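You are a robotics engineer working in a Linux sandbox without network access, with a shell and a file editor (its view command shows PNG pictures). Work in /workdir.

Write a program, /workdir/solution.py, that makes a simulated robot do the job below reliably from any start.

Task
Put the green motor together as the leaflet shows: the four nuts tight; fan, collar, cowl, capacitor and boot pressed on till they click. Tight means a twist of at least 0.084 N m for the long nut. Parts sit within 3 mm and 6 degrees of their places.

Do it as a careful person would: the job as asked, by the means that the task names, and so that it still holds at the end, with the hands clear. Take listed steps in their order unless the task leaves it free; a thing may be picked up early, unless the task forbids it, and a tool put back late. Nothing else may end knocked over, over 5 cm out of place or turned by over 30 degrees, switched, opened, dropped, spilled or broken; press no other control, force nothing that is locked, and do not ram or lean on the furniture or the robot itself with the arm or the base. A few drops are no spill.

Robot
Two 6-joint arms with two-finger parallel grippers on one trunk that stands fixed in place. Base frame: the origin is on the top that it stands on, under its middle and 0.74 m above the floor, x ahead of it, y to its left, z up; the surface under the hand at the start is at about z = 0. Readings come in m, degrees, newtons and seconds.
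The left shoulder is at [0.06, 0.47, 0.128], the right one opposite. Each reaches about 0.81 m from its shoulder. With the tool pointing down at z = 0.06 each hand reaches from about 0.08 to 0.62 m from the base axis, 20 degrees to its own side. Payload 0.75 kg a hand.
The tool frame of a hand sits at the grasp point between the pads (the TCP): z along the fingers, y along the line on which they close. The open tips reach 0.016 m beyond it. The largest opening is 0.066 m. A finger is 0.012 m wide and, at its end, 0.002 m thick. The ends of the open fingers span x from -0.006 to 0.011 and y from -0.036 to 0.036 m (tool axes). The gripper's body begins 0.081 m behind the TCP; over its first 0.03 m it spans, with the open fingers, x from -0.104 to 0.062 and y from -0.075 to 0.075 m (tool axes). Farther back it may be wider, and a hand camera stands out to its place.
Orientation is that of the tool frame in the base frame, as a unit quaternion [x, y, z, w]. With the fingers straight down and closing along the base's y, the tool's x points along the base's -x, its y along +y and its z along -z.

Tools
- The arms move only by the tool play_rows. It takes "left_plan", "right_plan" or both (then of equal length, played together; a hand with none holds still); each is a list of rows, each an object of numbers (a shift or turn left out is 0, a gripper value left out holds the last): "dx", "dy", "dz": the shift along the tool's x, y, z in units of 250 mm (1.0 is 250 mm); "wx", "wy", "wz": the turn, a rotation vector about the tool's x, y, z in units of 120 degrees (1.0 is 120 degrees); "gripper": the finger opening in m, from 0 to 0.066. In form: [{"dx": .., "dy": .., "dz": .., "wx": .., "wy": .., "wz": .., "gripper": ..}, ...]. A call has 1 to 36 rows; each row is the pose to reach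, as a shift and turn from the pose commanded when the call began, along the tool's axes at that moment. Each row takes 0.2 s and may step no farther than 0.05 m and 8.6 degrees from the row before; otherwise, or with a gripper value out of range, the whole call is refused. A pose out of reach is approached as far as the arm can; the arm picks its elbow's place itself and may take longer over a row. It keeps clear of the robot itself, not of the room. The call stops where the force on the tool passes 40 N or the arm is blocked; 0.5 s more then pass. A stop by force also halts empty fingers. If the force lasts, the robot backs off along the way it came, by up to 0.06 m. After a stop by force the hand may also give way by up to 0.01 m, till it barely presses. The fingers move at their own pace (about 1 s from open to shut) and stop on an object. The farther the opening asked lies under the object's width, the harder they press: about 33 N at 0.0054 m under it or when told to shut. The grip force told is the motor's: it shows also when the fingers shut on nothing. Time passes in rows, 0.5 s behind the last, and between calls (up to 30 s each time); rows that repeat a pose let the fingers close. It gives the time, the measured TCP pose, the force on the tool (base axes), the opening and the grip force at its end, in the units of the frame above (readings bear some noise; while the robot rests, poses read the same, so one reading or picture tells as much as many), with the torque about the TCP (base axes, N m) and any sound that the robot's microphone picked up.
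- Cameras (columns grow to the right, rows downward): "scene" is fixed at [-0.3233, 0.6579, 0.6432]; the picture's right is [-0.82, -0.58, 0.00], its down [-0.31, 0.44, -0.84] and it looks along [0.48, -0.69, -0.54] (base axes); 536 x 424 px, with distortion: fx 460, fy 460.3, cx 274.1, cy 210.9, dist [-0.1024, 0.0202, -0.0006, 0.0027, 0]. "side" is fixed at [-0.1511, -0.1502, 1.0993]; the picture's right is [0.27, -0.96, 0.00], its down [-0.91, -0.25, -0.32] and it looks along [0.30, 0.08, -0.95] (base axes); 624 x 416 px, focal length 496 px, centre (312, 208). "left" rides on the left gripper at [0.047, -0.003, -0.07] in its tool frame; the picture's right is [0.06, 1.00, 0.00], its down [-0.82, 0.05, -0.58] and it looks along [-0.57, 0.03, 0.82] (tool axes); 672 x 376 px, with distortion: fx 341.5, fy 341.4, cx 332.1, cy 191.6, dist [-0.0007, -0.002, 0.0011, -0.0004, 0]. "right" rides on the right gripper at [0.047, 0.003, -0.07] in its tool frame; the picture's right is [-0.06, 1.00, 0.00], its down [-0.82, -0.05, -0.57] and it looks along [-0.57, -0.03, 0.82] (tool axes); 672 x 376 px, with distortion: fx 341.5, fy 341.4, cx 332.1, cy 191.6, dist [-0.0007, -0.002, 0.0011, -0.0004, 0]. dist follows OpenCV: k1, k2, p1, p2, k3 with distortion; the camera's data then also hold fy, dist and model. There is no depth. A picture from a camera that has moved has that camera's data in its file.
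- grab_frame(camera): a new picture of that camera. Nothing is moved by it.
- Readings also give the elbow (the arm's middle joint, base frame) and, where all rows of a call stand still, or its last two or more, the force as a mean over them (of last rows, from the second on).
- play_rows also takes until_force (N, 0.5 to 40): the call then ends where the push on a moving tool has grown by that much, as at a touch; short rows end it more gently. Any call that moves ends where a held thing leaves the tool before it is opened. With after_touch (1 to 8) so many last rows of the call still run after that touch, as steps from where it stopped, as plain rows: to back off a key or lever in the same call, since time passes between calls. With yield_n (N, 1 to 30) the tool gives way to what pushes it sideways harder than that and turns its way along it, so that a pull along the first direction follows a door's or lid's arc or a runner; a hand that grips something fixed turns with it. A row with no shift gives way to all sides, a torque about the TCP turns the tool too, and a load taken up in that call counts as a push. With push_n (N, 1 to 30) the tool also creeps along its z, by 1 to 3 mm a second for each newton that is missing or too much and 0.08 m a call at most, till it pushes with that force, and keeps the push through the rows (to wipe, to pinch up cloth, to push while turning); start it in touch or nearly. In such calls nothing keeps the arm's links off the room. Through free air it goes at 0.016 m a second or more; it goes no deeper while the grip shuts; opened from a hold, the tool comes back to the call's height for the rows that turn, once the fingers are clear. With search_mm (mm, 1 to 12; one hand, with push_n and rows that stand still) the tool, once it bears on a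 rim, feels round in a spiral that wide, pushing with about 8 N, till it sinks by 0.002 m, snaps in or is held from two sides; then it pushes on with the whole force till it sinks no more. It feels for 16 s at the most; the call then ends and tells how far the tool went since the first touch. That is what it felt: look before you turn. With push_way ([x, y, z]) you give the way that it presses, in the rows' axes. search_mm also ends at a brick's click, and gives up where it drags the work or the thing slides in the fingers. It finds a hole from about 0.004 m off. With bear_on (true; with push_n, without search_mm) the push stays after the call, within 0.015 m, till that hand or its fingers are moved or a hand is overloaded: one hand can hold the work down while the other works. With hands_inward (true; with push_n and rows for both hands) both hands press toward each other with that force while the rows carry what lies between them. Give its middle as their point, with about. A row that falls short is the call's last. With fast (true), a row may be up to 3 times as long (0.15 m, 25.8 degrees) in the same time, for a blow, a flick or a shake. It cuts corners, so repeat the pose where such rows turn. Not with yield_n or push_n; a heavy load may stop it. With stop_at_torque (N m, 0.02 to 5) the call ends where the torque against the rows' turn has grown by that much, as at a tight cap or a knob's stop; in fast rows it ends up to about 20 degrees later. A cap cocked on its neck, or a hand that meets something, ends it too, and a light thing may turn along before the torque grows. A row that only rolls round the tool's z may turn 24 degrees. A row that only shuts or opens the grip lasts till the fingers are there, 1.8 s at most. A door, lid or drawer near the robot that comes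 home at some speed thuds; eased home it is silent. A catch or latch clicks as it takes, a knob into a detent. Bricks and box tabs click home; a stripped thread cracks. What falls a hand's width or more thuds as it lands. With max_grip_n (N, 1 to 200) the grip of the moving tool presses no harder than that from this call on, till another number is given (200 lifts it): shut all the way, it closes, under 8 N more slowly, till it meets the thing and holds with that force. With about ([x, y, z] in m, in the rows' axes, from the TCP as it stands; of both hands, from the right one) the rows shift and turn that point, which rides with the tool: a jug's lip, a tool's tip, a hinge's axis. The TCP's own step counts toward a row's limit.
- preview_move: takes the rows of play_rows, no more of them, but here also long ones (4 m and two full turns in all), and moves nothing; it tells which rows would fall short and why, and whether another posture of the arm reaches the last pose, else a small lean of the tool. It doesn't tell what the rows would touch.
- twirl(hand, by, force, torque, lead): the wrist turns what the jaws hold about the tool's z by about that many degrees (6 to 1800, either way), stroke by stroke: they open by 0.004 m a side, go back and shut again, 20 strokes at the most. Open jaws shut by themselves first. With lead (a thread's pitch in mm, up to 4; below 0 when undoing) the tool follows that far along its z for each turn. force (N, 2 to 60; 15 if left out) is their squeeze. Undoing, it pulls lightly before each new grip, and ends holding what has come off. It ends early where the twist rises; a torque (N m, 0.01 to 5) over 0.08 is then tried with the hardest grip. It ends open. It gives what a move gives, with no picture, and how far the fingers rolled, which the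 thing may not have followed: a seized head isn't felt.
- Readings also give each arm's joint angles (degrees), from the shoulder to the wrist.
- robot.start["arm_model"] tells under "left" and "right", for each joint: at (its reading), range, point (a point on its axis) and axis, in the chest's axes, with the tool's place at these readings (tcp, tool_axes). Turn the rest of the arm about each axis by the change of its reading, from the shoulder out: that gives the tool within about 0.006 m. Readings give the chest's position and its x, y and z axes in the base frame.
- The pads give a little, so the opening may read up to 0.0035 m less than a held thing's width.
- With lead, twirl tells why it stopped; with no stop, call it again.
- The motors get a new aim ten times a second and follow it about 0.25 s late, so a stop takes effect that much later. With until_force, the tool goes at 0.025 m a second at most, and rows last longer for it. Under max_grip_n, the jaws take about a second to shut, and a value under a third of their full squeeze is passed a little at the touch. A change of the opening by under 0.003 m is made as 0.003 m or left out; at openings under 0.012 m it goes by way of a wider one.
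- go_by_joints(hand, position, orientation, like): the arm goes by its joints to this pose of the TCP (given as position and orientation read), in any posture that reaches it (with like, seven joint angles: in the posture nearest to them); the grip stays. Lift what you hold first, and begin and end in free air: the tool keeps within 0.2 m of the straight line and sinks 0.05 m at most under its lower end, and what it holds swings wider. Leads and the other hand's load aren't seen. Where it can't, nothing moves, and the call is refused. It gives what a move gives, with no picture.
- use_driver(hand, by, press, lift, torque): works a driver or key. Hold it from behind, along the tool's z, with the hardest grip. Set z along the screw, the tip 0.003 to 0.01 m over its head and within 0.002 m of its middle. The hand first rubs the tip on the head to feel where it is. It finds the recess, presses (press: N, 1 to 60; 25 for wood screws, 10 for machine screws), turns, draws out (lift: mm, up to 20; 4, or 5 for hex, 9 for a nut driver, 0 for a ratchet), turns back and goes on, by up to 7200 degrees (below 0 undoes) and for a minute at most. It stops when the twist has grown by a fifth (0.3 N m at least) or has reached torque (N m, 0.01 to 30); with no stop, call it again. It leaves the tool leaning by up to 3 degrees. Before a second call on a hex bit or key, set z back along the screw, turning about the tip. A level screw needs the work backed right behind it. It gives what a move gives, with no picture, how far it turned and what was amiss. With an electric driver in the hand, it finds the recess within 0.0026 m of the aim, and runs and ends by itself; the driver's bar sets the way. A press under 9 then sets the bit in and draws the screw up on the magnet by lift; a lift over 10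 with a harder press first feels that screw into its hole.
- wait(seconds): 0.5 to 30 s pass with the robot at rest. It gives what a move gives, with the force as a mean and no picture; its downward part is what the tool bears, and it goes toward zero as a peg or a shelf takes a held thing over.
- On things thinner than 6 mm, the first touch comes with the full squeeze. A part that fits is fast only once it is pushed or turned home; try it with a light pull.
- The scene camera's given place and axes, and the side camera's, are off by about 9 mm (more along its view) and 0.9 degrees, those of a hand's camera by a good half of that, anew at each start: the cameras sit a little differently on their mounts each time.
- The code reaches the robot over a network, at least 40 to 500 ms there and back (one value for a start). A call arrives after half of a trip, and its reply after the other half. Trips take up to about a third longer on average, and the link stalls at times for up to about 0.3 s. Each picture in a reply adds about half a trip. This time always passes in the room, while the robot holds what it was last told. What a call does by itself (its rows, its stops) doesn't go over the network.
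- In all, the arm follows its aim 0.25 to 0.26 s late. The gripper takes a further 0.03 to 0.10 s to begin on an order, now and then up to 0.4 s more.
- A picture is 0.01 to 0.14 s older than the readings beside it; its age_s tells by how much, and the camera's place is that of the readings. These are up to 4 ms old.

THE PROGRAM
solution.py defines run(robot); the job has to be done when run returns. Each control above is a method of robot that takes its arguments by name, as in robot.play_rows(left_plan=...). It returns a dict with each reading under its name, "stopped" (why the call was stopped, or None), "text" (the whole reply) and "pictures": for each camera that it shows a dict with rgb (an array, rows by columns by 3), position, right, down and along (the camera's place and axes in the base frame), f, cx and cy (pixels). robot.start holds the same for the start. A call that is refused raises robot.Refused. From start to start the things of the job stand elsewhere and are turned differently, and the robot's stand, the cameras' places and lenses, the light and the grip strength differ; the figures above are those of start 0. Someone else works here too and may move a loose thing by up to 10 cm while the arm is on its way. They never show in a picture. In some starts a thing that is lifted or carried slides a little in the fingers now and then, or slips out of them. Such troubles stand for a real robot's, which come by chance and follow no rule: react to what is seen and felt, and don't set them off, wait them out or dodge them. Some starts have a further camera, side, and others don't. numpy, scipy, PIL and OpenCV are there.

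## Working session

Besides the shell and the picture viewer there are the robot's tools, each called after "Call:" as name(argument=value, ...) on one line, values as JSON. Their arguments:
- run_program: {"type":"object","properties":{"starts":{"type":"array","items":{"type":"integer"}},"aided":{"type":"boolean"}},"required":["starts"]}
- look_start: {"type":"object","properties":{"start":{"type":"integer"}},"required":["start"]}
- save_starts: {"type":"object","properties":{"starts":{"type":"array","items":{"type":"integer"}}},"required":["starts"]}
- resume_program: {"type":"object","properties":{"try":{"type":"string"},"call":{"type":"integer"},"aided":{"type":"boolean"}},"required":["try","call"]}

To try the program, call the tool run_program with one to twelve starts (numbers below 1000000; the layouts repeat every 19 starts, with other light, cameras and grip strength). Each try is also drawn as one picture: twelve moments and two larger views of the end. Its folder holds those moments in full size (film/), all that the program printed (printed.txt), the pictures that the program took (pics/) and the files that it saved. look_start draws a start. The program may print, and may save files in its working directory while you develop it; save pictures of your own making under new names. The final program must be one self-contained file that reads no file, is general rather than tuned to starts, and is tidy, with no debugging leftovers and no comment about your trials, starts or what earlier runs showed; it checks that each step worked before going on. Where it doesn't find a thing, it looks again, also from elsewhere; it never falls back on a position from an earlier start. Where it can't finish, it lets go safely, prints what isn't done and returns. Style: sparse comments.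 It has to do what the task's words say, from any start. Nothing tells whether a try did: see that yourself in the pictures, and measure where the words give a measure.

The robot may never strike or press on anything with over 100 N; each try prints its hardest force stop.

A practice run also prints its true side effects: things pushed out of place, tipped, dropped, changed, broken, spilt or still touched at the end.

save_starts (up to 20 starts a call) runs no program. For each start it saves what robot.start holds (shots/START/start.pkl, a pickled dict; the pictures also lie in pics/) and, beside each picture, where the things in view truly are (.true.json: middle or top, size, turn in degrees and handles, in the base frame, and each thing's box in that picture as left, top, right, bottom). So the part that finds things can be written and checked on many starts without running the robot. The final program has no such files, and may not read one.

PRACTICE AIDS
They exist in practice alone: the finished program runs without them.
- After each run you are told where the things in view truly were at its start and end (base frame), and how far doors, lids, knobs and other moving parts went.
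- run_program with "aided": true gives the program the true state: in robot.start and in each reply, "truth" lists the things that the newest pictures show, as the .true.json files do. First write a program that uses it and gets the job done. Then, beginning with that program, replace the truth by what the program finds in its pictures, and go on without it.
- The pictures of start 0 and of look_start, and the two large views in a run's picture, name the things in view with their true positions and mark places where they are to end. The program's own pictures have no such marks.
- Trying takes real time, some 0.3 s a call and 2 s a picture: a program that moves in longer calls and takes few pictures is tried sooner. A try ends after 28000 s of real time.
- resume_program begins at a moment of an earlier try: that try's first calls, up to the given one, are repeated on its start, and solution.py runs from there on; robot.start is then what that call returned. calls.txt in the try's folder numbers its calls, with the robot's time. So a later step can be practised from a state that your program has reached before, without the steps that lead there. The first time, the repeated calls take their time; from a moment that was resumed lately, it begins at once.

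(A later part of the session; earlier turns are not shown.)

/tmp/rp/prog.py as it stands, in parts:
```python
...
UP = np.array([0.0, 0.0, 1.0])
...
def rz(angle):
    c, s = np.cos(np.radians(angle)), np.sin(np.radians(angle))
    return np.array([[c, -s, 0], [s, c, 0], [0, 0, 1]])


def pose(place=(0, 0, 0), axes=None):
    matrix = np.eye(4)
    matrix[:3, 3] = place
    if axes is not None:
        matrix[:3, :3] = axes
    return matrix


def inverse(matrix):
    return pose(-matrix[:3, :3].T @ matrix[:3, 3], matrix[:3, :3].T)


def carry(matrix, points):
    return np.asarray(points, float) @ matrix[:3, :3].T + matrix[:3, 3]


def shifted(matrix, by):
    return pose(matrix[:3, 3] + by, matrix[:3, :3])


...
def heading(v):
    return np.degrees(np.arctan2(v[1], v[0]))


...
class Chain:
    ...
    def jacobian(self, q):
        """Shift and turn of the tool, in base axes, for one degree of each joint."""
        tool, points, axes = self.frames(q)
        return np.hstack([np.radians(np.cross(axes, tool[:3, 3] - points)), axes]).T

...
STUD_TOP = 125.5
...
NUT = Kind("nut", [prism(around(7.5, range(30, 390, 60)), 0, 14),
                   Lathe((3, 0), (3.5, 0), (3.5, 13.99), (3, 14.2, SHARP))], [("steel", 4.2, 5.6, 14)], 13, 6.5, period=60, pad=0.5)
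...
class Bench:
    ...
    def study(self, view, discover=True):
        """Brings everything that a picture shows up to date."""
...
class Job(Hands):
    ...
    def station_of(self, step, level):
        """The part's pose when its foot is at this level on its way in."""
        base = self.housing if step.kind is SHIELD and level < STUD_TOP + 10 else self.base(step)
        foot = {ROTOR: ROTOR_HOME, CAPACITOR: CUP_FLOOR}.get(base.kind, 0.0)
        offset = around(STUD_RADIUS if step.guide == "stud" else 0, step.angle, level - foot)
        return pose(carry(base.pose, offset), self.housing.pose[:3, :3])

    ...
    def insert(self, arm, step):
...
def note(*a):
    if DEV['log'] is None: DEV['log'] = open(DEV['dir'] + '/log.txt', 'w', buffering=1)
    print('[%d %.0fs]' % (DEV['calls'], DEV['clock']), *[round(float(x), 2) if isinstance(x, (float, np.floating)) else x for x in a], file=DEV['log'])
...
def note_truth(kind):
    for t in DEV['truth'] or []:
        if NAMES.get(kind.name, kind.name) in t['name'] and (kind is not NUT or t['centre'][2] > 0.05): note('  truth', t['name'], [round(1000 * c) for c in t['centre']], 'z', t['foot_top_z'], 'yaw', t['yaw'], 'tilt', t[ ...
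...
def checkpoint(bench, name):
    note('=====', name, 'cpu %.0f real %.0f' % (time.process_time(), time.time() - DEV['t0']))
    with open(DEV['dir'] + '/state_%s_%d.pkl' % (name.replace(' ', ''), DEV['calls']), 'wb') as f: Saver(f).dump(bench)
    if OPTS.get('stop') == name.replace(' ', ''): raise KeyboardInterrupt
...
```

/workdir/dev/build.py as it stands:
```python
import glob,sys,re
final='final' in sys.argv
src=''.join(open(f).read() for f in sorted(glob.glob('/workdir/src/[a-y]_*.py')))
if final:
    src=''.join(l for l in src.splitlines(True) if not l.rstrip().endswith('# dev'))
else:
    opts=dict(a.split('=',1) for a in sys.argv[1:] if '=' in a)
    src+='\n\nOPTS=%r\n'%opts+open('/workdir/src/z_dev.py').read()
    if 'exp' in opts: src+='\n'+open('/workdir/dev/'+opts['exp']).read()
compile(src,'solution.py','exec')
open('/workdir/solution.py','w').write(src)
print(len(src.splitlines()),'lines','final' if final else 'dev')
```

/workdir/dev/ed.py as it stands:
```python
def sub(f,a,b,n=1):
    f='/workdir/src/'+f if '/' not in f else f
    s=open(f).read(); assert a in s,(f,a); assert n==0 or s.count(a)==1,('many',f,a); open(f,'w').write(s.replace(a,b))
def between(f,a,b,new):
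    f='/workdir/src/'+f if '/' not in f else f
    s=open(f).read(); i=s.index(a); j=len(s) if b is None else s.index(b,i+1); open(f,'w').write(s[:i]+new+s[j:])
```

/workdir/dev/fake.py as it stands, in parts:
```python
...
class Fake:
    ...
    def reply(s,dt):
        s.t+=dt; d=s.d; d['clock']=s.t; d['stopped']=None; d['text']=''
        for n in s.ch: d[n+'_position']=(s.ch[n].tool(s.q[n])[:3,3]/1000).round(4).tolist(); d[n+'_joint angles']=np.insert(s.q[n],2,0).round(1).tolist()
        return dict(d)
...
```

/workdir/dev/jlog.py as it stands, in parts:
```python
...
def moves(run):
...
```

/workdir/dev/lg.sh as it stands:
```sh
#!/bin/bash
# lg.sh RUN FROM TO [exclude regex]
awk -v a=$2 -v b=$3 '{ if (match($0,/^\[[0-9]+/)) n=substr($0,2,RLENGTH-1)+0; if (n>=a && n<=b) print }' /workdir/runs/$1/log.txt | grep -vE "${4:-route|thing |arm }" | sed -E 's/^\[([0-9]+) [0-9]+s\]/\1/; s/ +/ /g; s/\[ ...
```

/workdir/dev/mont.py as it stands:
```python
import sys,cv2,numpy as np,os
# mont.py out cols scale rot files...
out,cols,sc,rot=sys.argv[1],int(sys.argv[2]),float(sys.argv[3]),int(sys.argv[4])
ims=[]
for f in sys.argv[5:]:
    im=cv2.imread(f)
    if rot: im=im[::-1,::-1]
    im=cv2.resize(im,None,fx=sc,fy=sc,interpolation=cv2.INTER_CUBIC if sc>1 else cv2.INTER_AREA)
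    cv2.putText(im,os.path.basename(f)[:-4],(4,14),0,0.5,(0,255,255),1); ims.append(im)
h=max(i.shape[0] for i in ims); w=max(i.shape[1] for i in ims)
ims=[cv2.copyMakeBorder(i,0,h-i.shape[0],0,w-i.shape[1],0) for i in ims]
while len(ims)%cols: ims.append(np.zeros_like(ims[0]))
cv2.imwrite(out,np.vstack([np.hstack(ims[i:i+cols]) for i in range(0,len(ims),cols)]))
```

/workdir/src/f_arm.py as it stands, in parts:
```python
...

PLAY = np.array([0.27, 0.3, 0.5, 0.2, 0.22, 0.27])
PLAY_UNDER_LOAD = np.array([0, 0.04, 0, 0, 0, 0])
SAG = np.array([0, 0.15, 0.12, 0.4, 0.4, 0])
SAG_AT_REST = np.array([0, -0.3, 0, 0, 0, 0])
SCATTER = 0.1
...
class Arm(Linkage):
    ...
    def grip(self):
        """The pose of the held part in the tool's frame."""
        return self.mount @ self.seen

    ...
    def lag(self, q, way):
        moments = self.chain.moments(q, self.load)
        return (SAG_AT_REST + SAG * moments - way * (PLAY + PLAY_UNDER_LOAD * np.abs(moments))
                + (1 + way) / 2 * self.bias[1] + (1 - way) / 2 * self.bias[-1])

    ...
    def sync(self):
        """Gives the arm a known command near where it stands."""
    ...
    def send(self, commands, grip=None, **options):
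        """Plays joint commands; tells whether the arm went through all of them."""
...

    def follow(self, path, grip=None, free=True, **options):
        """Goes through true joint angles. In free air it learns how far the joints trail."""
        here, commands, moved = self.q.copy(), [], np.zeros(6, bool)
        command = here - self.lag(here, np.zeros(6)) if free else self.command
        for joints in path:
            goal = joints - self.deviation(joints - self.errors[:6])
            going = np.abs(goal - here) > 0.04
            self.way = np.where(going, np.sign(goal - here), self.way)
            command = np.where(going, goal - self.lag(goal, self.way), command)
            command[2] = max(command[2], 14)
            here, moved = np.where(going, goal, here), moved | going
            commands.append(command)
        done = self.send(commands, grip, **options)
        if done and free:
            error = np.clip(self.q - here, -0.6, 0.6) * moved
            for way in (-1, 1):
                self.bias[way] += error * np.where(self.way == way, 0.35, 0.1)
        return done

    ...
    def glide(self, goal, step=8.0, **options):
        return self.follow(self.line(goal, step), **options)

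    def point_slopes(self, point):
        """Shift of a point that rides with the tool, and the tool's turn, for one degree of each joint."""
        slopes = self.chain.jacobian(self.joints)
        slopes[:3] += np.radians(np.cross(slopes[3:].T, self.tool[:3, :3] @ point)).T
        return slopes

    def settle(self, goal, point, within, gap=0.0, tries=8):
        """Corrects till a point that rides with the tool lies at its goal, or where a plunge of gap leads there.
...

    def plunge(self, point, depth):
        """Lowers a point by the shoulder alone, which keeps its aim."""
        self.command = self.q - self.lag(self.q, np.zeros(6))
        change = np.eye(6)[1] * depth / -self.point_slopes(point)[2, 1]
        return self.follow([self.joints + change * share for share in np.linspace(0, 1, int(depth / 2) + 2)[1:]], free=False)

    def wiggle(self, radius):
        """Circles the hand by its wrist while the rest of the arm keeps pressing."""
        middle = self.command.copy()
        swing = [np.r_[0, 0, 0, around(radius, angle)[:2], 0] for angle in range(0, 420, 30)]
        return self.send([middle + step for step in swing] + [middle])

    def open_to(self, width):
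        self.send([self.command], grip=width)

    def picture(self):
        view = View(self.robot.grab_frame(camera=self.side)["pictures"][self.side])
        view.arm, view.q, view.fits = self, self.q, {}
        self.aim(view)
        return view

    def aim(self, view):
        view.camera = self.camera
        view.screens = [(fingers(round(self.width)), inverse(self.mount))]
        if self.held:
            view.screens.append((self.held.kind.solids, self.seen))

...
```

```bash
cd /workdir; python - <<'E'
import sys; sys.path.insert(0,'dev')
from ed import *
f='src/f_arm.py'
sub(f,"PLAY = np.array([0.27, 0.3, 0.5, 0.2, 0.22, 0.27])\nPLAY_UNDER_LOAD = np.array([0, 0.04, 0, 0, 0, 0])\nSAG = np.array([0, 0.15, 0.12, 0.4, 0.4, 0])\nSAG_AT_REST = np.array([0, -0.3, 0, 0, 0, 0])",
"PLAY = np.array([0.29, 0.18, 0.5, 0.2, 0.22, 0.27])\nPLAY_UNDER_LOAD = np.array([0, 0.06, 0, 0, 0, 0])\nSAG = np.array([0, 0.12, 0.12, 0.4, 0.4, 0])")
sub(f,"(SAG_AT_REST + SAG * moments - way","(SAG * moments - way")
sub(f,"def follow(self, path, grip=None, free=True, **options):\n        \"\"\"Goes through true joint angles. In free air it learns how far the joints trail.\"\"\"","def follow(self, path, grip=None, free=True, relax=False, **options):\n        \"\"\"Goes through true joint angles. In free air it relaxes idle joints and learns how far the others trail.\"\"\"")
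sub(f,"np.zeros(6)) if free else self.command","np.zeros(6)) if free or relax else self.command")
between(f,"    def plunge(self","    def wiggle(self",'''    def plunge(self, point, depth):
        """Lowers a point by the shoulder alone, which keeps its aim."""
        change = np.eye(6)[1] * depth / -self.point_slopes(point)[2, 1]
        shares = np.linspace(0, 1, int(abs(depth) / 2) + 2)
        return self.follow([self.joints + change * share for share in shares], free=False, relax=True)

''')
E
cat dev/ed.py; cat > dev/x3.py <<'E'
def experiment(b):
    arm=b.left; step=next(s for s in b.steps if not s.done); R=b.robot
    arm.bias={-1:np.zeros(6),1:np.zeros(6)}
    foot = lambda: carry(inverse(b.housing.pose) @ arm.tool, arm.grip[:3, 3])[2]
    off=lambda: (carry(arm.tool,arm.grip[:3,3])-b.station_of(step,foot())[:3,3])[:2]
    tq=lambda: ('z',foot(),'off',off(),'T',arm.reply['left_torque'][2],'lag', arm.q-arm.command,'F', arm.force,'w', arm.width,arm.reply['left_finger_force'])
    def see():
        v=arm.picture(); b.study(v,False); note_truth(NUT)
    arm.seen[:3,3]+=0.027*carry(arm.seen,NUT.middle)
    contact=arm.grip[:3,3]; note('foot',foot(),contact,off())
    R0=(arm.tool@arm.grip)[:3,:3]
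    tool=lambda z: pose(b.station_of(step,z)[:3,3],rz(heading(R0[:,0])))@inverse(arm.grip)
    arm.glide(tool(140)); arm.sync(); see()
    arm.glide(tool(130),2.5)
    arm.settle(tool(125.5),contact,(0.45,1.6,1.2,5),4.0,12); see()
    arm.settle(tool(125.5),contact,(0.45,1.6,1.2,5),4.0,12); note('settled',*tq())
    arm.plunge(contact, foot()-STUD_TOP+6); note('plunged',*tq()); see()
    for r in (0.5,0.75,1.0):
        if foot()>123.5:
            arm.wiggle(r); note('wiggled',*tq()); see()
    if foot()>123.5: return
    checkpoint(b,'on')
    base=arm.command.copy()
    def rolls(a,b_,by=23.9): return [np.r_[base[:5],x] for x in np.linspace(a,b_,int(abs(b_-a)/by)+2)[1:]]
    arm.send(rolls(base[5],-120)); note('stroke',*tq()); see()
    base[:5]=(arm.q-arm.lag(arm.q,np.eye(6)[1]))[:5]; arm.send([np.r_[base[:5],arm.command[5]]]); note('relaxed',*tq())
    for k in range(30):
        arm.open_to(20)
        arm.send(rolls(-120,0))
        if k%4==0: see()
        arm.open_to(9); w=arm.width
        ok=arm.send(rolls(0,-120),stop_at_torque=0.06); note('stroke',k,w,arm.q[5],*tq())
        if not ok or arm.width<10: break
        base[1]+=0.04; arm.send([np.r_[base[:5],arm.command[5]]])
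    see(); checkpoint(b,'seat')
    if not ok:
        base=arm.command.copy()
        arm.open_to(0); note('hard',*tq())
        arm.send(rolls(base[5],base[5]+60,8)); note('undone',arm.q[5],*tq()); see()
        for k in range(50):
            c=arm.command.copy(); c[5]-=3; arm.send([c]); note('tighten',arm.q[5],arm.reply['left_torque'][2],(arm.q-arm.command)[5],arm.width,arm.reply['left_finger_force'])
            if k%10==9: see()
    arm.open_to(21); note('open',*tq()); see(); arm.glide(shifted(arm.tool,30*UP),free=False); arm.sync(); see()
E
python dev/build.py exp=x3.py state=010_start0/state_gatenut_172.pkl
```

```text
def sub(f,a,b,n=1):
    f='/workdir/src/'+f if '/' not in f else f
    s=open(f).read(); assert a in s,(f,a); assert n==0 or s.count(a)==1,('many',f,a); open(f,'w').write(s.replace(a,b))
def between(f,a,b,new):
    f='/workdir/src/'+f if '/' not in f else f
    s=open(f).read(); i=s.index(a); j=len(s) if b is None else s.index(b,i+1); open(f,'w').write(s[:i]+new+s[j:])
1951 lines dev
```

Call:
resume_program(try="010_start0", call=172, aided=true)

```text
start 0: the program ran to its end; ended at 446 s after 172 calls; force stops 0; side effects: none; picture: runs/013_start0/film.png
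truly, at the start (base frame, m): cleaned rotor middle [0.18, 0.155, 0.091], turned -90.0 degrees; white grease slinger middle [0.033, 0.115, 0.004], turned -114.0 degrees; sealed motor bearing middle [0.105, 0.096, 0.004], turned -101.0 degrees; green end shield middle [0.226, 0.321, 0.012], turned -85.0 degrees; black dust seal middle [-0.016, -0.101, 0.004], turned -105.0 degrees; brass spacer middle [-0.076, -0.132, 0.004], turned -65.0 degrees; long nut middle [0.143, 0.234, 0.007], turned -99.0 degrees; long nut middle [0.044, 0.288, 0.007], turned -93.0 degrees; long nut middle [-0.03, 0.096, 0.007], turned -67.0 degrees; long nut middle [0.091, 0.324, 0.007], turned -66.0 degrees; yellow cooling fan middle [0.087, -0.143, 0.011], turned -81.0 degrees; red fan collar middle [0.011, -0.345, 0.005], turned -126.0 degrees; black fan cowl middle [0.232, -0.315, 0.034], turned -112.0 degrees; white motor capacitor middle [0.208, -0.155, 0.028], turned -60.0 degrees; blue capacitor boot middle [0.083, -0.271, 0.008], turned -61.0 degrees; winding wire coil middle [0.5, -0.4, 0.009], turned -70.0 degrees
truly, at the end (base frame, m): cleaned rotor middle [0.14, -0.02, 0.097], turned -88.0 degrees; green end shield middle [0.14, -0.02, 0.118], turned -90.0 degrees; black dust seal middle [-0.016, -0.101, 0.004], turned -105.0 degrees; brass spacer middle [-0.076, -0.132, 0.004], turned -65.0 degrees; long nut middle [0.18, 0.02, 0.122], turned -140.0 degrees; long nut middle [0.044, 0.288, 0.007], turned -93.0 degrees; long nut middle [-0.03, 0.096, 0.007], turned -67.0 degrees; long nut middle [0.091, 0.324, 0.007], turned -66.0 degrees; yellow cooling fan middle [0.087, -0.143, 0.011], turned -81.0 degrees; red fan collar middle [0.011, -0.345, 0.005], turned -126.0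 degrees; black fan cowl middle [0.232, -0.315, 0.034], turned -112.0 degrees; white motor capacitor middle [0.208, -0.155, 0.028], turned -60.0 degrees; blue capacitor boot middle [0.083, -0.271, 0.008], turned -61.0 degrees; motor leaflet middle [0.401, 0.007, 0.133], turned -82.0 degrees; winding wire coil middle [0.5, -0.4, 0.009], turned -70.0 degrees
```

```bash
cd /workdir; dev/lg.sh 013_start0 0 1000 'view [0-9]' 190 | sed -e 's/truth long nut//' -e 's/reply play_rows//'
```

```text
172 foot 127.82 [-0.33 -0.02 21.5] [-0.24 -1.58]
175  [180, 20, 146] z [0.139, 0.154] yaw -120.0 tilt 1 
176 settle 0 [0.35 -0.26 0.59 -0.47 -0.23 -0.03]
177  [178, 20, 136] z [0.128, 0.143] yaw -120.0 tilt 1 
177 settle 0 [0.42 -0.3 0.78 -0.48 -0.19 -0.]
178 settle 1 [0.53 -0.45 0.78 -0.54 -0.21 -0.2]
179 settle 2 [0.83 0.45 0.55 -0.32 -0.26 0.21]
180 settle 3 [-1.38 0.05 0.39 -0.45 0.32 -0.03]
181 settle 4 [-0.35 -0.24 0.63 -0.49 0.01 -0.08]
181 settled z 128.87 off [0.34 0.25] T 0.01 lag [-0.02 1.09 0.66 -0.22 0.1 -0.02] F [0.2 0.5 -0.9] w 11.9 32.8
182 plunged z 121.02 off [0.22 0.2] T 0.0 lag [-0.02 0.19 0.62 0.05 -0.01 0.08] F [-0.9 2.5 2.9] w 11.9 32.8
183  [180, 20, 128] z [0.121, 0.135] yaw -120.0 tilt 0 
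183 ===== on cpu 1 real 27
184 stroke z 120.66 off [-0.05 0.27] T 0.04 lag [-0.04 0.26 0.59 0.05 -0.08 0.5] F [-0.6 1.5 1.5] w 12.2 32.8
185  [180, 20, 127] z [0.12, 0.134] yaw 134.0 tilt 0 
186 relaxed z 119.99 off [0.2 0.66] T 0.0 lag [-0.02 0.41 0.57 -0.01 0.06 0.2] F [-0.9 3.2 0.5] w 12.2 33.3
189  [180, 20, 127] z [0.12, 0.134] yaw 134.0 tilt 0 
191 stroke 0 12.2 -119.7 z 118.65 off [0.05 0.57] T 0.03 lag [-0.03 0.7 0.48 -0.01 0.18 0.3] F [-1.4 4. 0.5] w 12.2 18.0
196 stroke 1 12.2 -119.4 z 118.07 off [-0.61 0.84] T 0.02 lag [0.04 0.72 0.51 -0.02 0.26 0.6] F [-1.7 3.8 0.] w 12.2 19.8
201 stroke 2 12.2 -119.4 z 117.26 off [-0.6 0.82] T 0.05 lag [0.04 0.76 0.54 -0.02 0.21 0.6] F [-0.2 2.5 0.9] w 12.2 18.7
206 stroke 3 12.2 -119.8 z 116.85 off [-0.38 0.72] T 0.01 lag [0.06 0.75 0.57 -0.11 0.13 0.2] F [-0.3 2.8 0.2] w 12.2 19.9
210  [180, 20, 126] z [0.119, 0.133] yaw 13.0 tilt 0 
212 stroke 4 12.2 -119.3 z 116.63 off [-0.42 0.61] T 0.02 lag [0.08 0.77 0.51 -0.11 0.18 0.7] F [-1. 3.2 0.9] w 12.2 20.2
217 stroke 5 12.2 -119.5 z 115.79 off [-0.95 0.93] T 0.04 lag [0.04 0.77 0.61 0.08 0.17 0.5] F [-0.9 2.9 2.3] w 12.2 20.1
222 stroke 6 12.2 -119.4 z 115.18 off [-0.71 0.87] T 0.02 lag [0.06 0.75 0.7 -0.02 0.04 0.6] F [-1.3 2.9 0.7] w 12.6 17.5
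227 stroke 7 12.2 -119.5 z 115.37 off [-0.41 0.86] T 0.04 lag [0.03 0.7 0.68 -0.03 0.03 0.5] F [-0.4 3.3 -0.6] w 12.2 18.5
231  [180, 20, 125] z [0.118, 0.132] yaw -106.0 tilt 0 
233 stroke 8 12.2 -119.6 z 115.04 off [-0.17 1.01] T 0.07 lag [0.04 0.75 0.6 -0.12 0.15 0.4] F [0.2 2.4 0.2] w 12.2 20.0
238 stroke 9 12.2 -119.3 z 114.51 off [-0.46 0.87] T 0.03 lag [0.07 0.76 0.62 -0.11 0.1 0.7] F [0. 2.5 1.6] w 12.2 20.2
243 stroke 10 12.2 -119.8 z 114.36 off [-0.64 0.84] T 0.04 lag [0.01 0.74 0.63 0.07 0.1 0.2] F [-2.2 2.1 2.] w 12.6 18.1
248 stroke 11 12.2 -119.6 z 113.96 off [-0.07 0.74] T 0.03 lag [-0.02 0.73 0.65 -0. 0. 0.4] F [0. 0.7 -0.2] w 12.2 22.3
252  [180, 20, 123] z [0.116, 0.13] yaw 133.0 tilt 0 
254 stroke 12 12.2 -119.3 z 113.88 off [-0.5 0.77] T 0.05 lag [0.04 0.74 0.59 -0.02 0.12 0.7] F [-0.6 2.3 -0.4] w 12.2 20.2
259 stroke 13 12.2 -119.4 z 113.63 off [-0.4 0.89] T 0.05 lag [0.03 0.71 0.62 -0.03 0.1 0.6] F [-0.9 1.5 0.6] w 12.2 19.9
264 stroke 14 12.2 -119.5 z 113.43 off [-0.17 0.75] T 0.07 lag [0.05 0.7 0.61 -0.12 0.06 0.5] F [-1.2 2.1 0.] w 12.2 20.4
269 stroke 15 12.2 -119.5 z 113.13 off [-0.56 0.95] T 0.03 lag [0.08 0.68 0.65 -0.1 0.09 0.5] F [-0.9 2.6 0.4] w 12.2 19.8
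273  [180, 20, 122] z [0.115, 0.129] yaw 14.0 tilt 0 
275 stroke 16 12.2 -119.4 z 112.85 off [-0.1 0.56] T 0.05 lag [0.01 0.65 0.68 -0.04 -0.07 0.6] F [-0.4 -0.1 0.7] w 12.2 20.4
280  {'stopped': 'stopped in row 3 (left hand): the torque grew by the amount asked; the commanded pose is now the measured one', 'stopped in row 3 (left hand)': 'the torque g
280 stopped left stopped in row 3 (left hand): the torque grew by the amount asked; the commanded pose is now the measured one []
280 stroke 17 12.2 -17.5 z 112.73 off [0.43 0.5] T -0.26 lag [0. 0. 0. 0. 0. 0.] F [-0.3 0.8 -0.1] w 12.6 20.8
281  [180, 20, 122] z [0.115, 0.129] yaw -128.0 tilt 0 
281 ===== seat cpu 4 real 472
282 hard z 112.71 off [0.54 0.5] T -0.1 lag [0.01 -0. 0. 0. 0. 0.6] F [-0.1 -1.3 0.3] w 12.2 33.1
283 undone 43.2 z 112.78 off [0.39 0.55] T -0.02 lag [-0.03 -0.08 0.11 0.19 -0.11 0.7] F [1.1 -1. 1.8] w 12.2 33.5
284  [180, 20, 122] z [0.115, 0.129] yaw -65.0 tilt 0 
285 tighten 41.1 0.02 1.6 12.2 32.5
286 tighten 38.0 0.08 1.5 12.2 32.7
287 tighten 35.1 0.03 1.6 12.2 33.5
288 tighten 32.1 -0.01 1.6 12.2 32.7
289 tighten 29.0 0.02 1.5 12.2 33.0
290 tighten 26.1 0.04 1.6 12.2 33.4
291 tighten 23.1 0.04 1.6 12.2 33.1
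292 tighten 20.1 0.08 1.6 12.2 32.5
293 tighten 17.1 0.03 1.6 12.2 33.1
294 tighten 14.1 0.03 1.6 12.2 33.3
295  [180, 20, 122] z [0.115, 0.129] yaw -93.0 tilt 0 
296 tighten 11.1 0.03 1.6 12.2 32.8
297 tighten 8.1 0.02 1.6 12.2 33.1
298 tighten 5.1 0.06 1.6 11.9 33.2
299 tighten 2.0 0.05 1.5 11.9 33.0
300 tighten -0.9 0.07 1.6 11.9 32.7
301 tighten -3.8 0.06 1.7 11.9 32.5
302 tighten -7.0 0.1 1.5 11.9 32.7
303 tighten -9.7 0.11 1.8 11.9 33.2
304 tighten -12.9 0.16 1.6 11.9 32.8
305 tighten -15.6 0.19 1.9 11.9 32.6
306  [180, 20, 122] z [0.115, 0.129] yaw -121.0 tilt 0 
307 tighten -18.7 0.2 1.8 11.9 33.3
308 tighten -21.7 0.28 1.8 12.2 33.2
309 tighten -24.5 0.32 2.0 12.2 33.3
310 tighten -27.4 0.3 2.1 12.2 32.6
311 tighten -30.4 0.33 2.1 12.2 32.6
312 tighten -33.3 0.37 2.2 12.2 32.7
313 tighten -36.4 0.34 2.1 12.2 32.3
314 tighten -39.1 0.36 2.4 12.6 33.2
315 tighten -42.4 0.28 2.1 13.0 32.7
316 tighten -45.1 0.31 2.4 13.0 32.9
317  [180, 20, 122] z [0.115, 0.129] yaw -136.0 tilt 0 
318 tighten -48.4 0.34 2.1 13.3 33.1
319 tighten -51.4 0.31 2.1 13.3 32.8
320 tighten -54.6 0.27 1.9 13.3 32.8
321 tighten -57.7 0.26 1.8 13.7 33.5
322 tighten -61.0 0.05 1.5 13.3 33.0
323 tighten -63.9 0.16 1.6 13.0 33.2
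324 tighten -67.3 -0.02 1.2 12.6 32.9
325 tighten -69.9 0.0 1.6 12.2 32.7
326 tighten -73.0 0.03 1.5 11.9 33.0
327 tighten -76.0 0.04 1.5 11.9 32.4
328  [180, 20, 122] z [0.115, 0.129] yaw -137.0 tilt 0 
329 tighten -78.8 0.11 1.7 11.5 33.4
330 tighten -81.7 0.16 1.8 11.5 33.0
331 tighten -84.6 0.16 1.9 11.5 33.2
332 tighten -88.1 -0.05 1.4 11.2 32.4
333 tighten -90.7 0.15 1.8 11.2 33.1
334 tighten -93.7 0.19 1.8 11.2 33.7
335 tighten -96.3 0.29 2.2 11.2 32.8
336 tighten -99.1 0.38 2.4 11.2 33.1
337 tighten -102.4 0.24 2.1 11.2 33.1
338 tighten -106.0 0.01 1.5 10.4 32.9
339  [180, 20, 122] z [0.115, 0.129] yaw -140.0 tilt 0 
340 open z 112.51 off [1.24 1.87] T 0.03 lag [-0.07 -0.09 0.08 -0.19 0.08 1.4] F [0. 2.6 -1.5] w 21.2 0.0
341  [180, 20, 122] z [0.115, 0.129] yaw -140.0 tilt 0 
344  [180, 20, 122] z [0.115, 0.129] yaw -140.0 tilt 0 
344 END cpu 6 real 718
```

```bash
cd /workdir; ls runs/010_start0/o | tr '\n' ' '; grep feel runs/010_start0/log.txt | awk '!s[$4]++ || $4!="nut"' | cut -c1-110 | head -30; python - <<'E'
import cv2,numpy as np
ims=[]
for n in (68,97,165,191):
    import glob
    fs=sorted(glob.glob('runs/010_start0/o/*.jpg')); f=min(fs,key=lambda f:abs(int(f[-7:-4])-n)); print(f)
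    im=cv2.imread(f)
    ims.append(cv2.resize(im[250:560,530:840],None,fx=1.5,fy=1.5,interpolation=cv2.INTER_CUBIC))
cv2.imwrite('v/a.png',np.hstack(ims[:3]))
E
```

```text
008.jpg 010.jpg 012.jpg 014.jpg 019.jpg 021.jpg 023.jpg 025.jpg 028.jpg 030.jpg 032.jpg 034.jpg 037.jpg 039.jpg 042.jpg 044.jpg 049.jpg 053.jpg 055.jpg 057.jpg 059.jpg 062.jpg 064.jpg 067.jpg 077.jpg 084.jpg 088.jpg 090.jpg 092.jpg 094.jpg 097.jpg 099.jpg 102.jpg 104.jpg 108.jpg 112.jpg 114.jpg 116.jpg 118.jpg 121.jpg 123.jpg 126.jpg 133.jpg 137.jpg 146.jpg 152.jpg 156.jpg 158.jpg 160.jpg 162.jpg 165.jpg 167.jpg 170.jpg 172.jpg 180.jpg 182.jpg 184.jpg 186.jpg 191.jpg 193.jpg 196.jpg 199.jpg 211.jpg 214.jpg 216.jpg 226.jpg 238.jpg 240.jpg 243.jpg 246.jpg 248.jpg 253.jpg 255.jpg 257.jpg 259.jpg 262.jpg 264.jpg 267.jpg 270.jpg 276.jpg [37 71s] feel rotor 1.0 0.82 1.0 [ 0.11 -1.57  1.03 -0.72 -0.07  0.05]
[39 77s] feel rotor 1.0 0.75 1.0 [ 0.1   0.18 -0.01  0.1  -0.04 -0.03]
[42 81s] feel rotor 1.0 0.79 1.0 [ 0.05  0.18 -0.08  0.15 -0.02 -0.03]
[44 83s] feel rotor 1.0 0.77 1.0 [ 0.06 -0.1   0.04 -0.07 -0.04 -0.01]
[49 89s] feel rotor 1.0 0.74 1.0 [-0.13  0.26  0.2   0.    0.05  0.02]
[62 108s] feel slinger 1.0 0.61 1.0 [-0.13  0.02 -0.51 -0.94  0.58  0.23]
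[64 113s] feel slinger 1.0 0.63 1.0 [-0.07 -0.17 -0.14 -0.27  0.14  0.05]
[67 115s] feel slinger 1.0 0.64 1.0 [ 0.    0.03 -0.01  0.13 -0.05 -0.01]
[77 123s] feel slinger 1.0 0.65 1.0 [ 0.01  0.01  0.02 -0.04  0.02  0.  ]
[84 132s] feel slinger 1.0 0.52 0.82 [-0.01  0.08  0.22 -0.24  0.03 -0.03]
[84 132s] feel slinger 4.0 0.51 0.82 [ 0.03  0.21  0.37 -0.28 -0.   -0.19]
[97 153s] feel bearing 1.0 0.71 1.0 [ 0.62 -0.81 -0.38 -0.74 -0.65  0.01]
[99 159s] feel bearing 1.0 0.69 1.0 [ 0.17 -0.34 -0.31 -0.44 -0.34  0.01]
[102 162s] feel bearing 1.0 0.63 1.0 [ 0.05 -0.11 -0.15 -0.14 -0.    0.03]
[104 163s] feel bearing 1.0 0.67 1.0 [-0.02  0.02  0.02  0.01  0.04  0.01]
[108 169s] feel bearing 1.0 0.58 0.81 [ 0.06 -0.03  0.16 -0.75 -0.47  0.08]
[108 169s] feel bearing 4.0 0.56 0.81 [ 0.07 -0.05  0.19 -0.95 -0.58  0.94]
[121 188s] feel end shield 1.0 0.78 1.0 [ 0.46 -0.44  1.15 -0.24 -0.24  0.07]
[123 194s] feel end shield 1.0 0.19 0.98 [ 0.38 -1.17 -0.64 -1.44 -1.25 -1.96]
[123 194s] feel end shield 4.0 0.37 1.0 [  4.52  -5.15  -0.33 -11.72 -11.37   1.81]
[126 197s] feel end shield 1.0 0.21 1.0 [ 0.44 -1.3  -0.73 -1.79 -1.3  -1.89]
[126 197s] feel end shield 4.0 0.35 1.0 [  3.46  -4.1    0.83 -12.13  -9.98   0.38]
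[133 202s] feel end shield 1.0 0.2 1.0 [ 0.54 -1.22 -0.94 -1.59 -1.52 -1.99]
[133 202s] feel end shield 4.0 0.38 1.0 [  3.45  -4.12   0.79 -12.07  -9.82   0.38]
[137 207s] feel end shield 1.0 0.25 0.87 [ 0.37 -0.72  0.33 -2.37 -1.24  0.04]
[137 207s] feel end shield 4.0 0.66 0.91 [ 3.01 -3.55  0.91 -8.72 -7.03  3.37]
[146 214s] feel end shield 1.0 0.67 0.84 [-0.73  0.81  0.18  2.84  2.6   0.07]
[152 221s] feel end shield 1.0 0.53 0.93 [-0.07  0.14  0.14  0.34  0.16  0.15]
[152 221s] feel end shield 4.0 0.53 0.93 [-0.07  0.14  0.14  0.34  0.17  0.15]
[165 239s] feel nut 1.0 0.88 0.81 [ 0.11 -0.06  1.89 -0.62  0.22  0.13]
runs/010_start0/o/067.jpg
runs/010_start0/o/097.jpg
runs/010_start0/o/165.jpg
runs/010_start0/o/191.jpg
```

View /workdir/v/a.png

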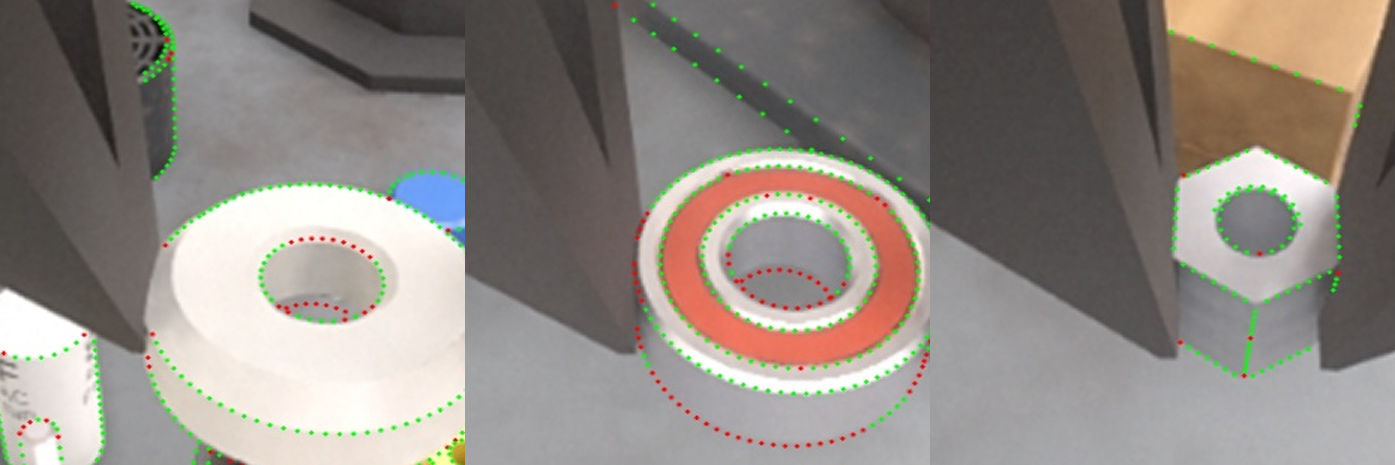

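```bash
cd /workdir; cat > dev/stiff.py <<'E'
import sys; sys.path.insert(0,'/workdir/dev')
from jlog import *
np.set_printoptions(precision=2,suppress=True,floatmode='fixed',sign=' ',linewidth=200)
for run in sys.argv[1:]:
    ms=[m for m in moves(run) if m['side']=='left']
    rows=[]
    for a,b in zip(ms,ms[1:]):
        if a['d']['stopped'] or b['i']>172: break
        if np.abs(a['q']-b['q']).max()>3: continue
        def tau(m):
            J=m['chain'].jacobian(m['q']); J=np.vstack([np.degrees(J[:3])/1000,J[3:]])
            return J.T@np.r_[m['F'],m['d']['left_torque']]
        rows.append(((b['q']-b['cs'][-1])-(a['q']-a['cs'][-1]),tau(b)-tau(a)))
    L=np.array([r[0] for r in rows]);T=np.array([r[1] for r in rows])
    print(run,len(L))
    for j in range(6):
        k=L[:,j]@T[:,j]/(L[:,j]@L[:,j]); print(j,'K %.2f Nm/deg'%k,'res %.2f'%(T[:,j]-k*L[:,j]).std(),'lag sd %.2f'%L[:,j].std())
E
python dev/stiff.py 010_start0 010_start2 009_start2; python - <<'E'
import json,glob
for f in glob.glob('/workdir/shots/0/pics/*scene*.true.json')+glob.glob('/workdir/shots/0/*scene*.true.json'):
    d=json.load(open(f)); d=d if isinstance(d,list) else d.get('things',d)
    for t in d: print(t['name'],t['size'],t['yaw'])
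E
```

```text
010_start0 55
0 K 0.02 Nm/deg res 0.34 lag sd 0.17
1 K 0.37 Nm/deg res 1.22 lag sd 0.80
2 K 1.41 Nm/deg res 0.94 lag sd 0.42
3 K 0.15 Nm/deg res 0.14 lag sd 0.17
4 K -0.30 Nm/deg res 0.69 lag sd 0.30
5 K 0.07 Nm/deg res 0.04 lag sd 0.17
010_start2 7
0 K -0.39 Nm/deg res 0.46 lag sd 0.16
1 K 1.74 Nm/deg res 1.45 lag sd 0.65
2 K 2.57 Nm/deg res 0.98 lag sd 0.32
3 K 0.36 Nm/deg res 0.09 lag sd 0.17
4 K 0.40 Nm/deg res 0.77 lag sd 0.26
5 K 0.27 Nm/deg res 0.03 lag sd 0.15
009_start2 19
0 K 0.28 Nm/deg res 0.37 lag sd 0.20
1 K -0.03 Nm/deg res 1.02 lag sd 0.65
2 K 1.72 Nm/deg res 1.03 lag sd 0.29
3 K 0.14 Nm/deg res 0.14 lag sd 0.20
4 K 0.67 Nm/deg res 0.70 lag sd 0.34
5 K 0.10 Nm/deg res 0.04 lag sd 0.40
cleaned rotor [0.045, 0.045, 0.165] -90.0
white grease slinger [0.03, 0.03, 0.008] -114.0
sealed motor bearing [0.026, 0.026, 0.008] -101.0
green end shield [0.095, 0.095, 0.024] -85.0
black dust seal [0.02, 0.02, 0.008] -105.0
brass spacer [0.016, 0.016, 0.008] -65.0
long nut [0.013, 0.015, 0.014] -99.0
long nut [0.013, 0.015, 0.014] -93.0
long nut [0.013, 0.015, 0.014] -67.0
long nut [0.013, 0.015, 0.014] -66.0
yellow cooling fan [0.074, 0.074, 0.022] -81.0
red fan collar [0.017, 0.017, 0.009] -126.0
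black fan cowl [0.088, 0.088, 0.068] -112.0
white motor capacitor [0.03, 0.03, 0.056] -60.0
blue capacitor boot [0.036, 0.036, 0.015] -61.0
winding wire coil [0.11, 0.105, 0.018] -70.0
```

```bash
cd /workdir; dev/lg.sh 010_start0 112 138 'settle' 200; python - <<'E'
import sys; sys.path.insert(0,'/workdir/dev')
from jlog import *
np.set_printoptions(precision=0,suppress=True,linewidth=200)
for m in moves('010_start0'):
    if m['i']==122:
        print(m['d']['text'][:100])
        print(np.array([m['chain'].tool(c)[:3,3] for c in m['cs']]).T)
E
python dev/mont.py v/a.png 2 0.5 0 runs/010_start0/o/121.jpg runs/010_start0/o/123.jpg
```

```text
112 view 112 left ousing 0.75/0.5/0.8 | rotor 0.89/0.5/1.0 | linger 0.70/0.6/0.0 | cowl 0.83/0.9/1.0 | earing 0.90/0.7/1.0 | acitor 0.93/0.6/1.0 | boot 0.87/0.4/1.0 | t seal 0.84/1.0/0.9
112 placed bearing [0.42 0.22 113.83 0.02 0.12 -30.]
112 truth sealed motor bearing [140, -20, 118] z [0.114, 0.122] yaw -132.0 tilt 0 
112 ===== end shield cpu 40 real 428
112 plan end shield left 2.87 [229.01 318.32 -0.01] tilt 0.0 [41.93 -9.4 142.01 -0. 47.39 -3.07]
112 route 225.99 0 0 18 [(12.402326753072686), (27.709173025926162)]
114 view 114 left shield 0.84/0.8/1.0
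116 view 116 left shield 0.78/0.8/1.0
118 view 118 left shield 0.79/0.7/1.0
119 closed end shield 37.4 32.5 [3.59 -0.59 30.7]
121 feel end shield 1.0 0.78 1.0 [0.46 -0.44 1.15 -0.24 -0.24 0.07]
121 view 121 left 
121 deliver 2.31 0 [80.49 30.54 63.51 0.11 86.11 30.78]
121 route 123.9 70 0 18 [(25.548346018842075), (10.003382025510433)]
123 feel end shield 1.0 0.19 0.98 [0.38 -1.17 -0.64 -1.44 -1.25 -1.96]
123 feel end shield 4.0 0.37 1.0 [4.52 -5.15 -0.33 -11.72 -11.37 1.81]
123 view 123 left cowl 0.69/0.8/1.0
126 feel end shield 1.0 0.21 1.0 [0.44 -1.3 -0.73 -1.79 -1.3 -1.89]
126 feel end shield 4.0 0.35 1.0 [3.46 -4.1 0.83 -12.13 -9.98 0.38]
126 view 126 left cowl 0.74/0.6/1.0
133 feel end shield 1.0 0.2 1.0 [0.54 -1.22 -0.94 -1.59 -1.52 -1.99]
133 feel end shield 4.0 0.38 1.0 [3.45 -4.12 0.79 -12.07 -9.82 0.38]
133 view 133 left cowl 0.66/0.6/1.0
133 truth green end shield [143, -23, 177] z [0.138, 0.215] yaw -89.0 tilt 24 
133 ===== gate end shield cpu 43 real 508
134 gate 160.8 foot 159.41 off [-0.48 -1.33 -0.91] [-0.2 0.6 1.2]
135 wiggled 156.09 [-0.36 -1.3 -0.91] [0.2 4.5 11.5]
137 feel end shield 1.0 0.25 0.87 [0.37 -0.72 0.33 -2.37 -1.24 0.04]
137 feel end shield 4.0 0.66 0.91 [3.01 -3.55 0.91 -8.72 -7.03 3.37]
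137 view 137 left fan 0.80/0.4/0.6 | cowl 0.87/0.5/1.0
clock: 193.8
left_position: [0.1346, -0.0046, 0.2199]
left_orientation: [0.412, 0.911, 0.026, 0.02]

[[231. 223. 210. 197. 189. 184. 190. 197. 206. 213. 219. 224. 226. 226. 225. 221. 215. 206. 196. 183. 169. 152. 140. 133.]
 [328. 336. 348. 361. 369. 373. 363. 350. 329. 306. 283. 259. 233. 208. 182. 156. 130. 104.  79.  56.  33.  12.  -1.  -7.]
 [ 74.  83.  98. 112. 122. 127. 135. 145. 160. 173. 186. 197. 207. 216. 223. 229. 234. 237. 239. 239. 238. 236. 233. 232.]]
```

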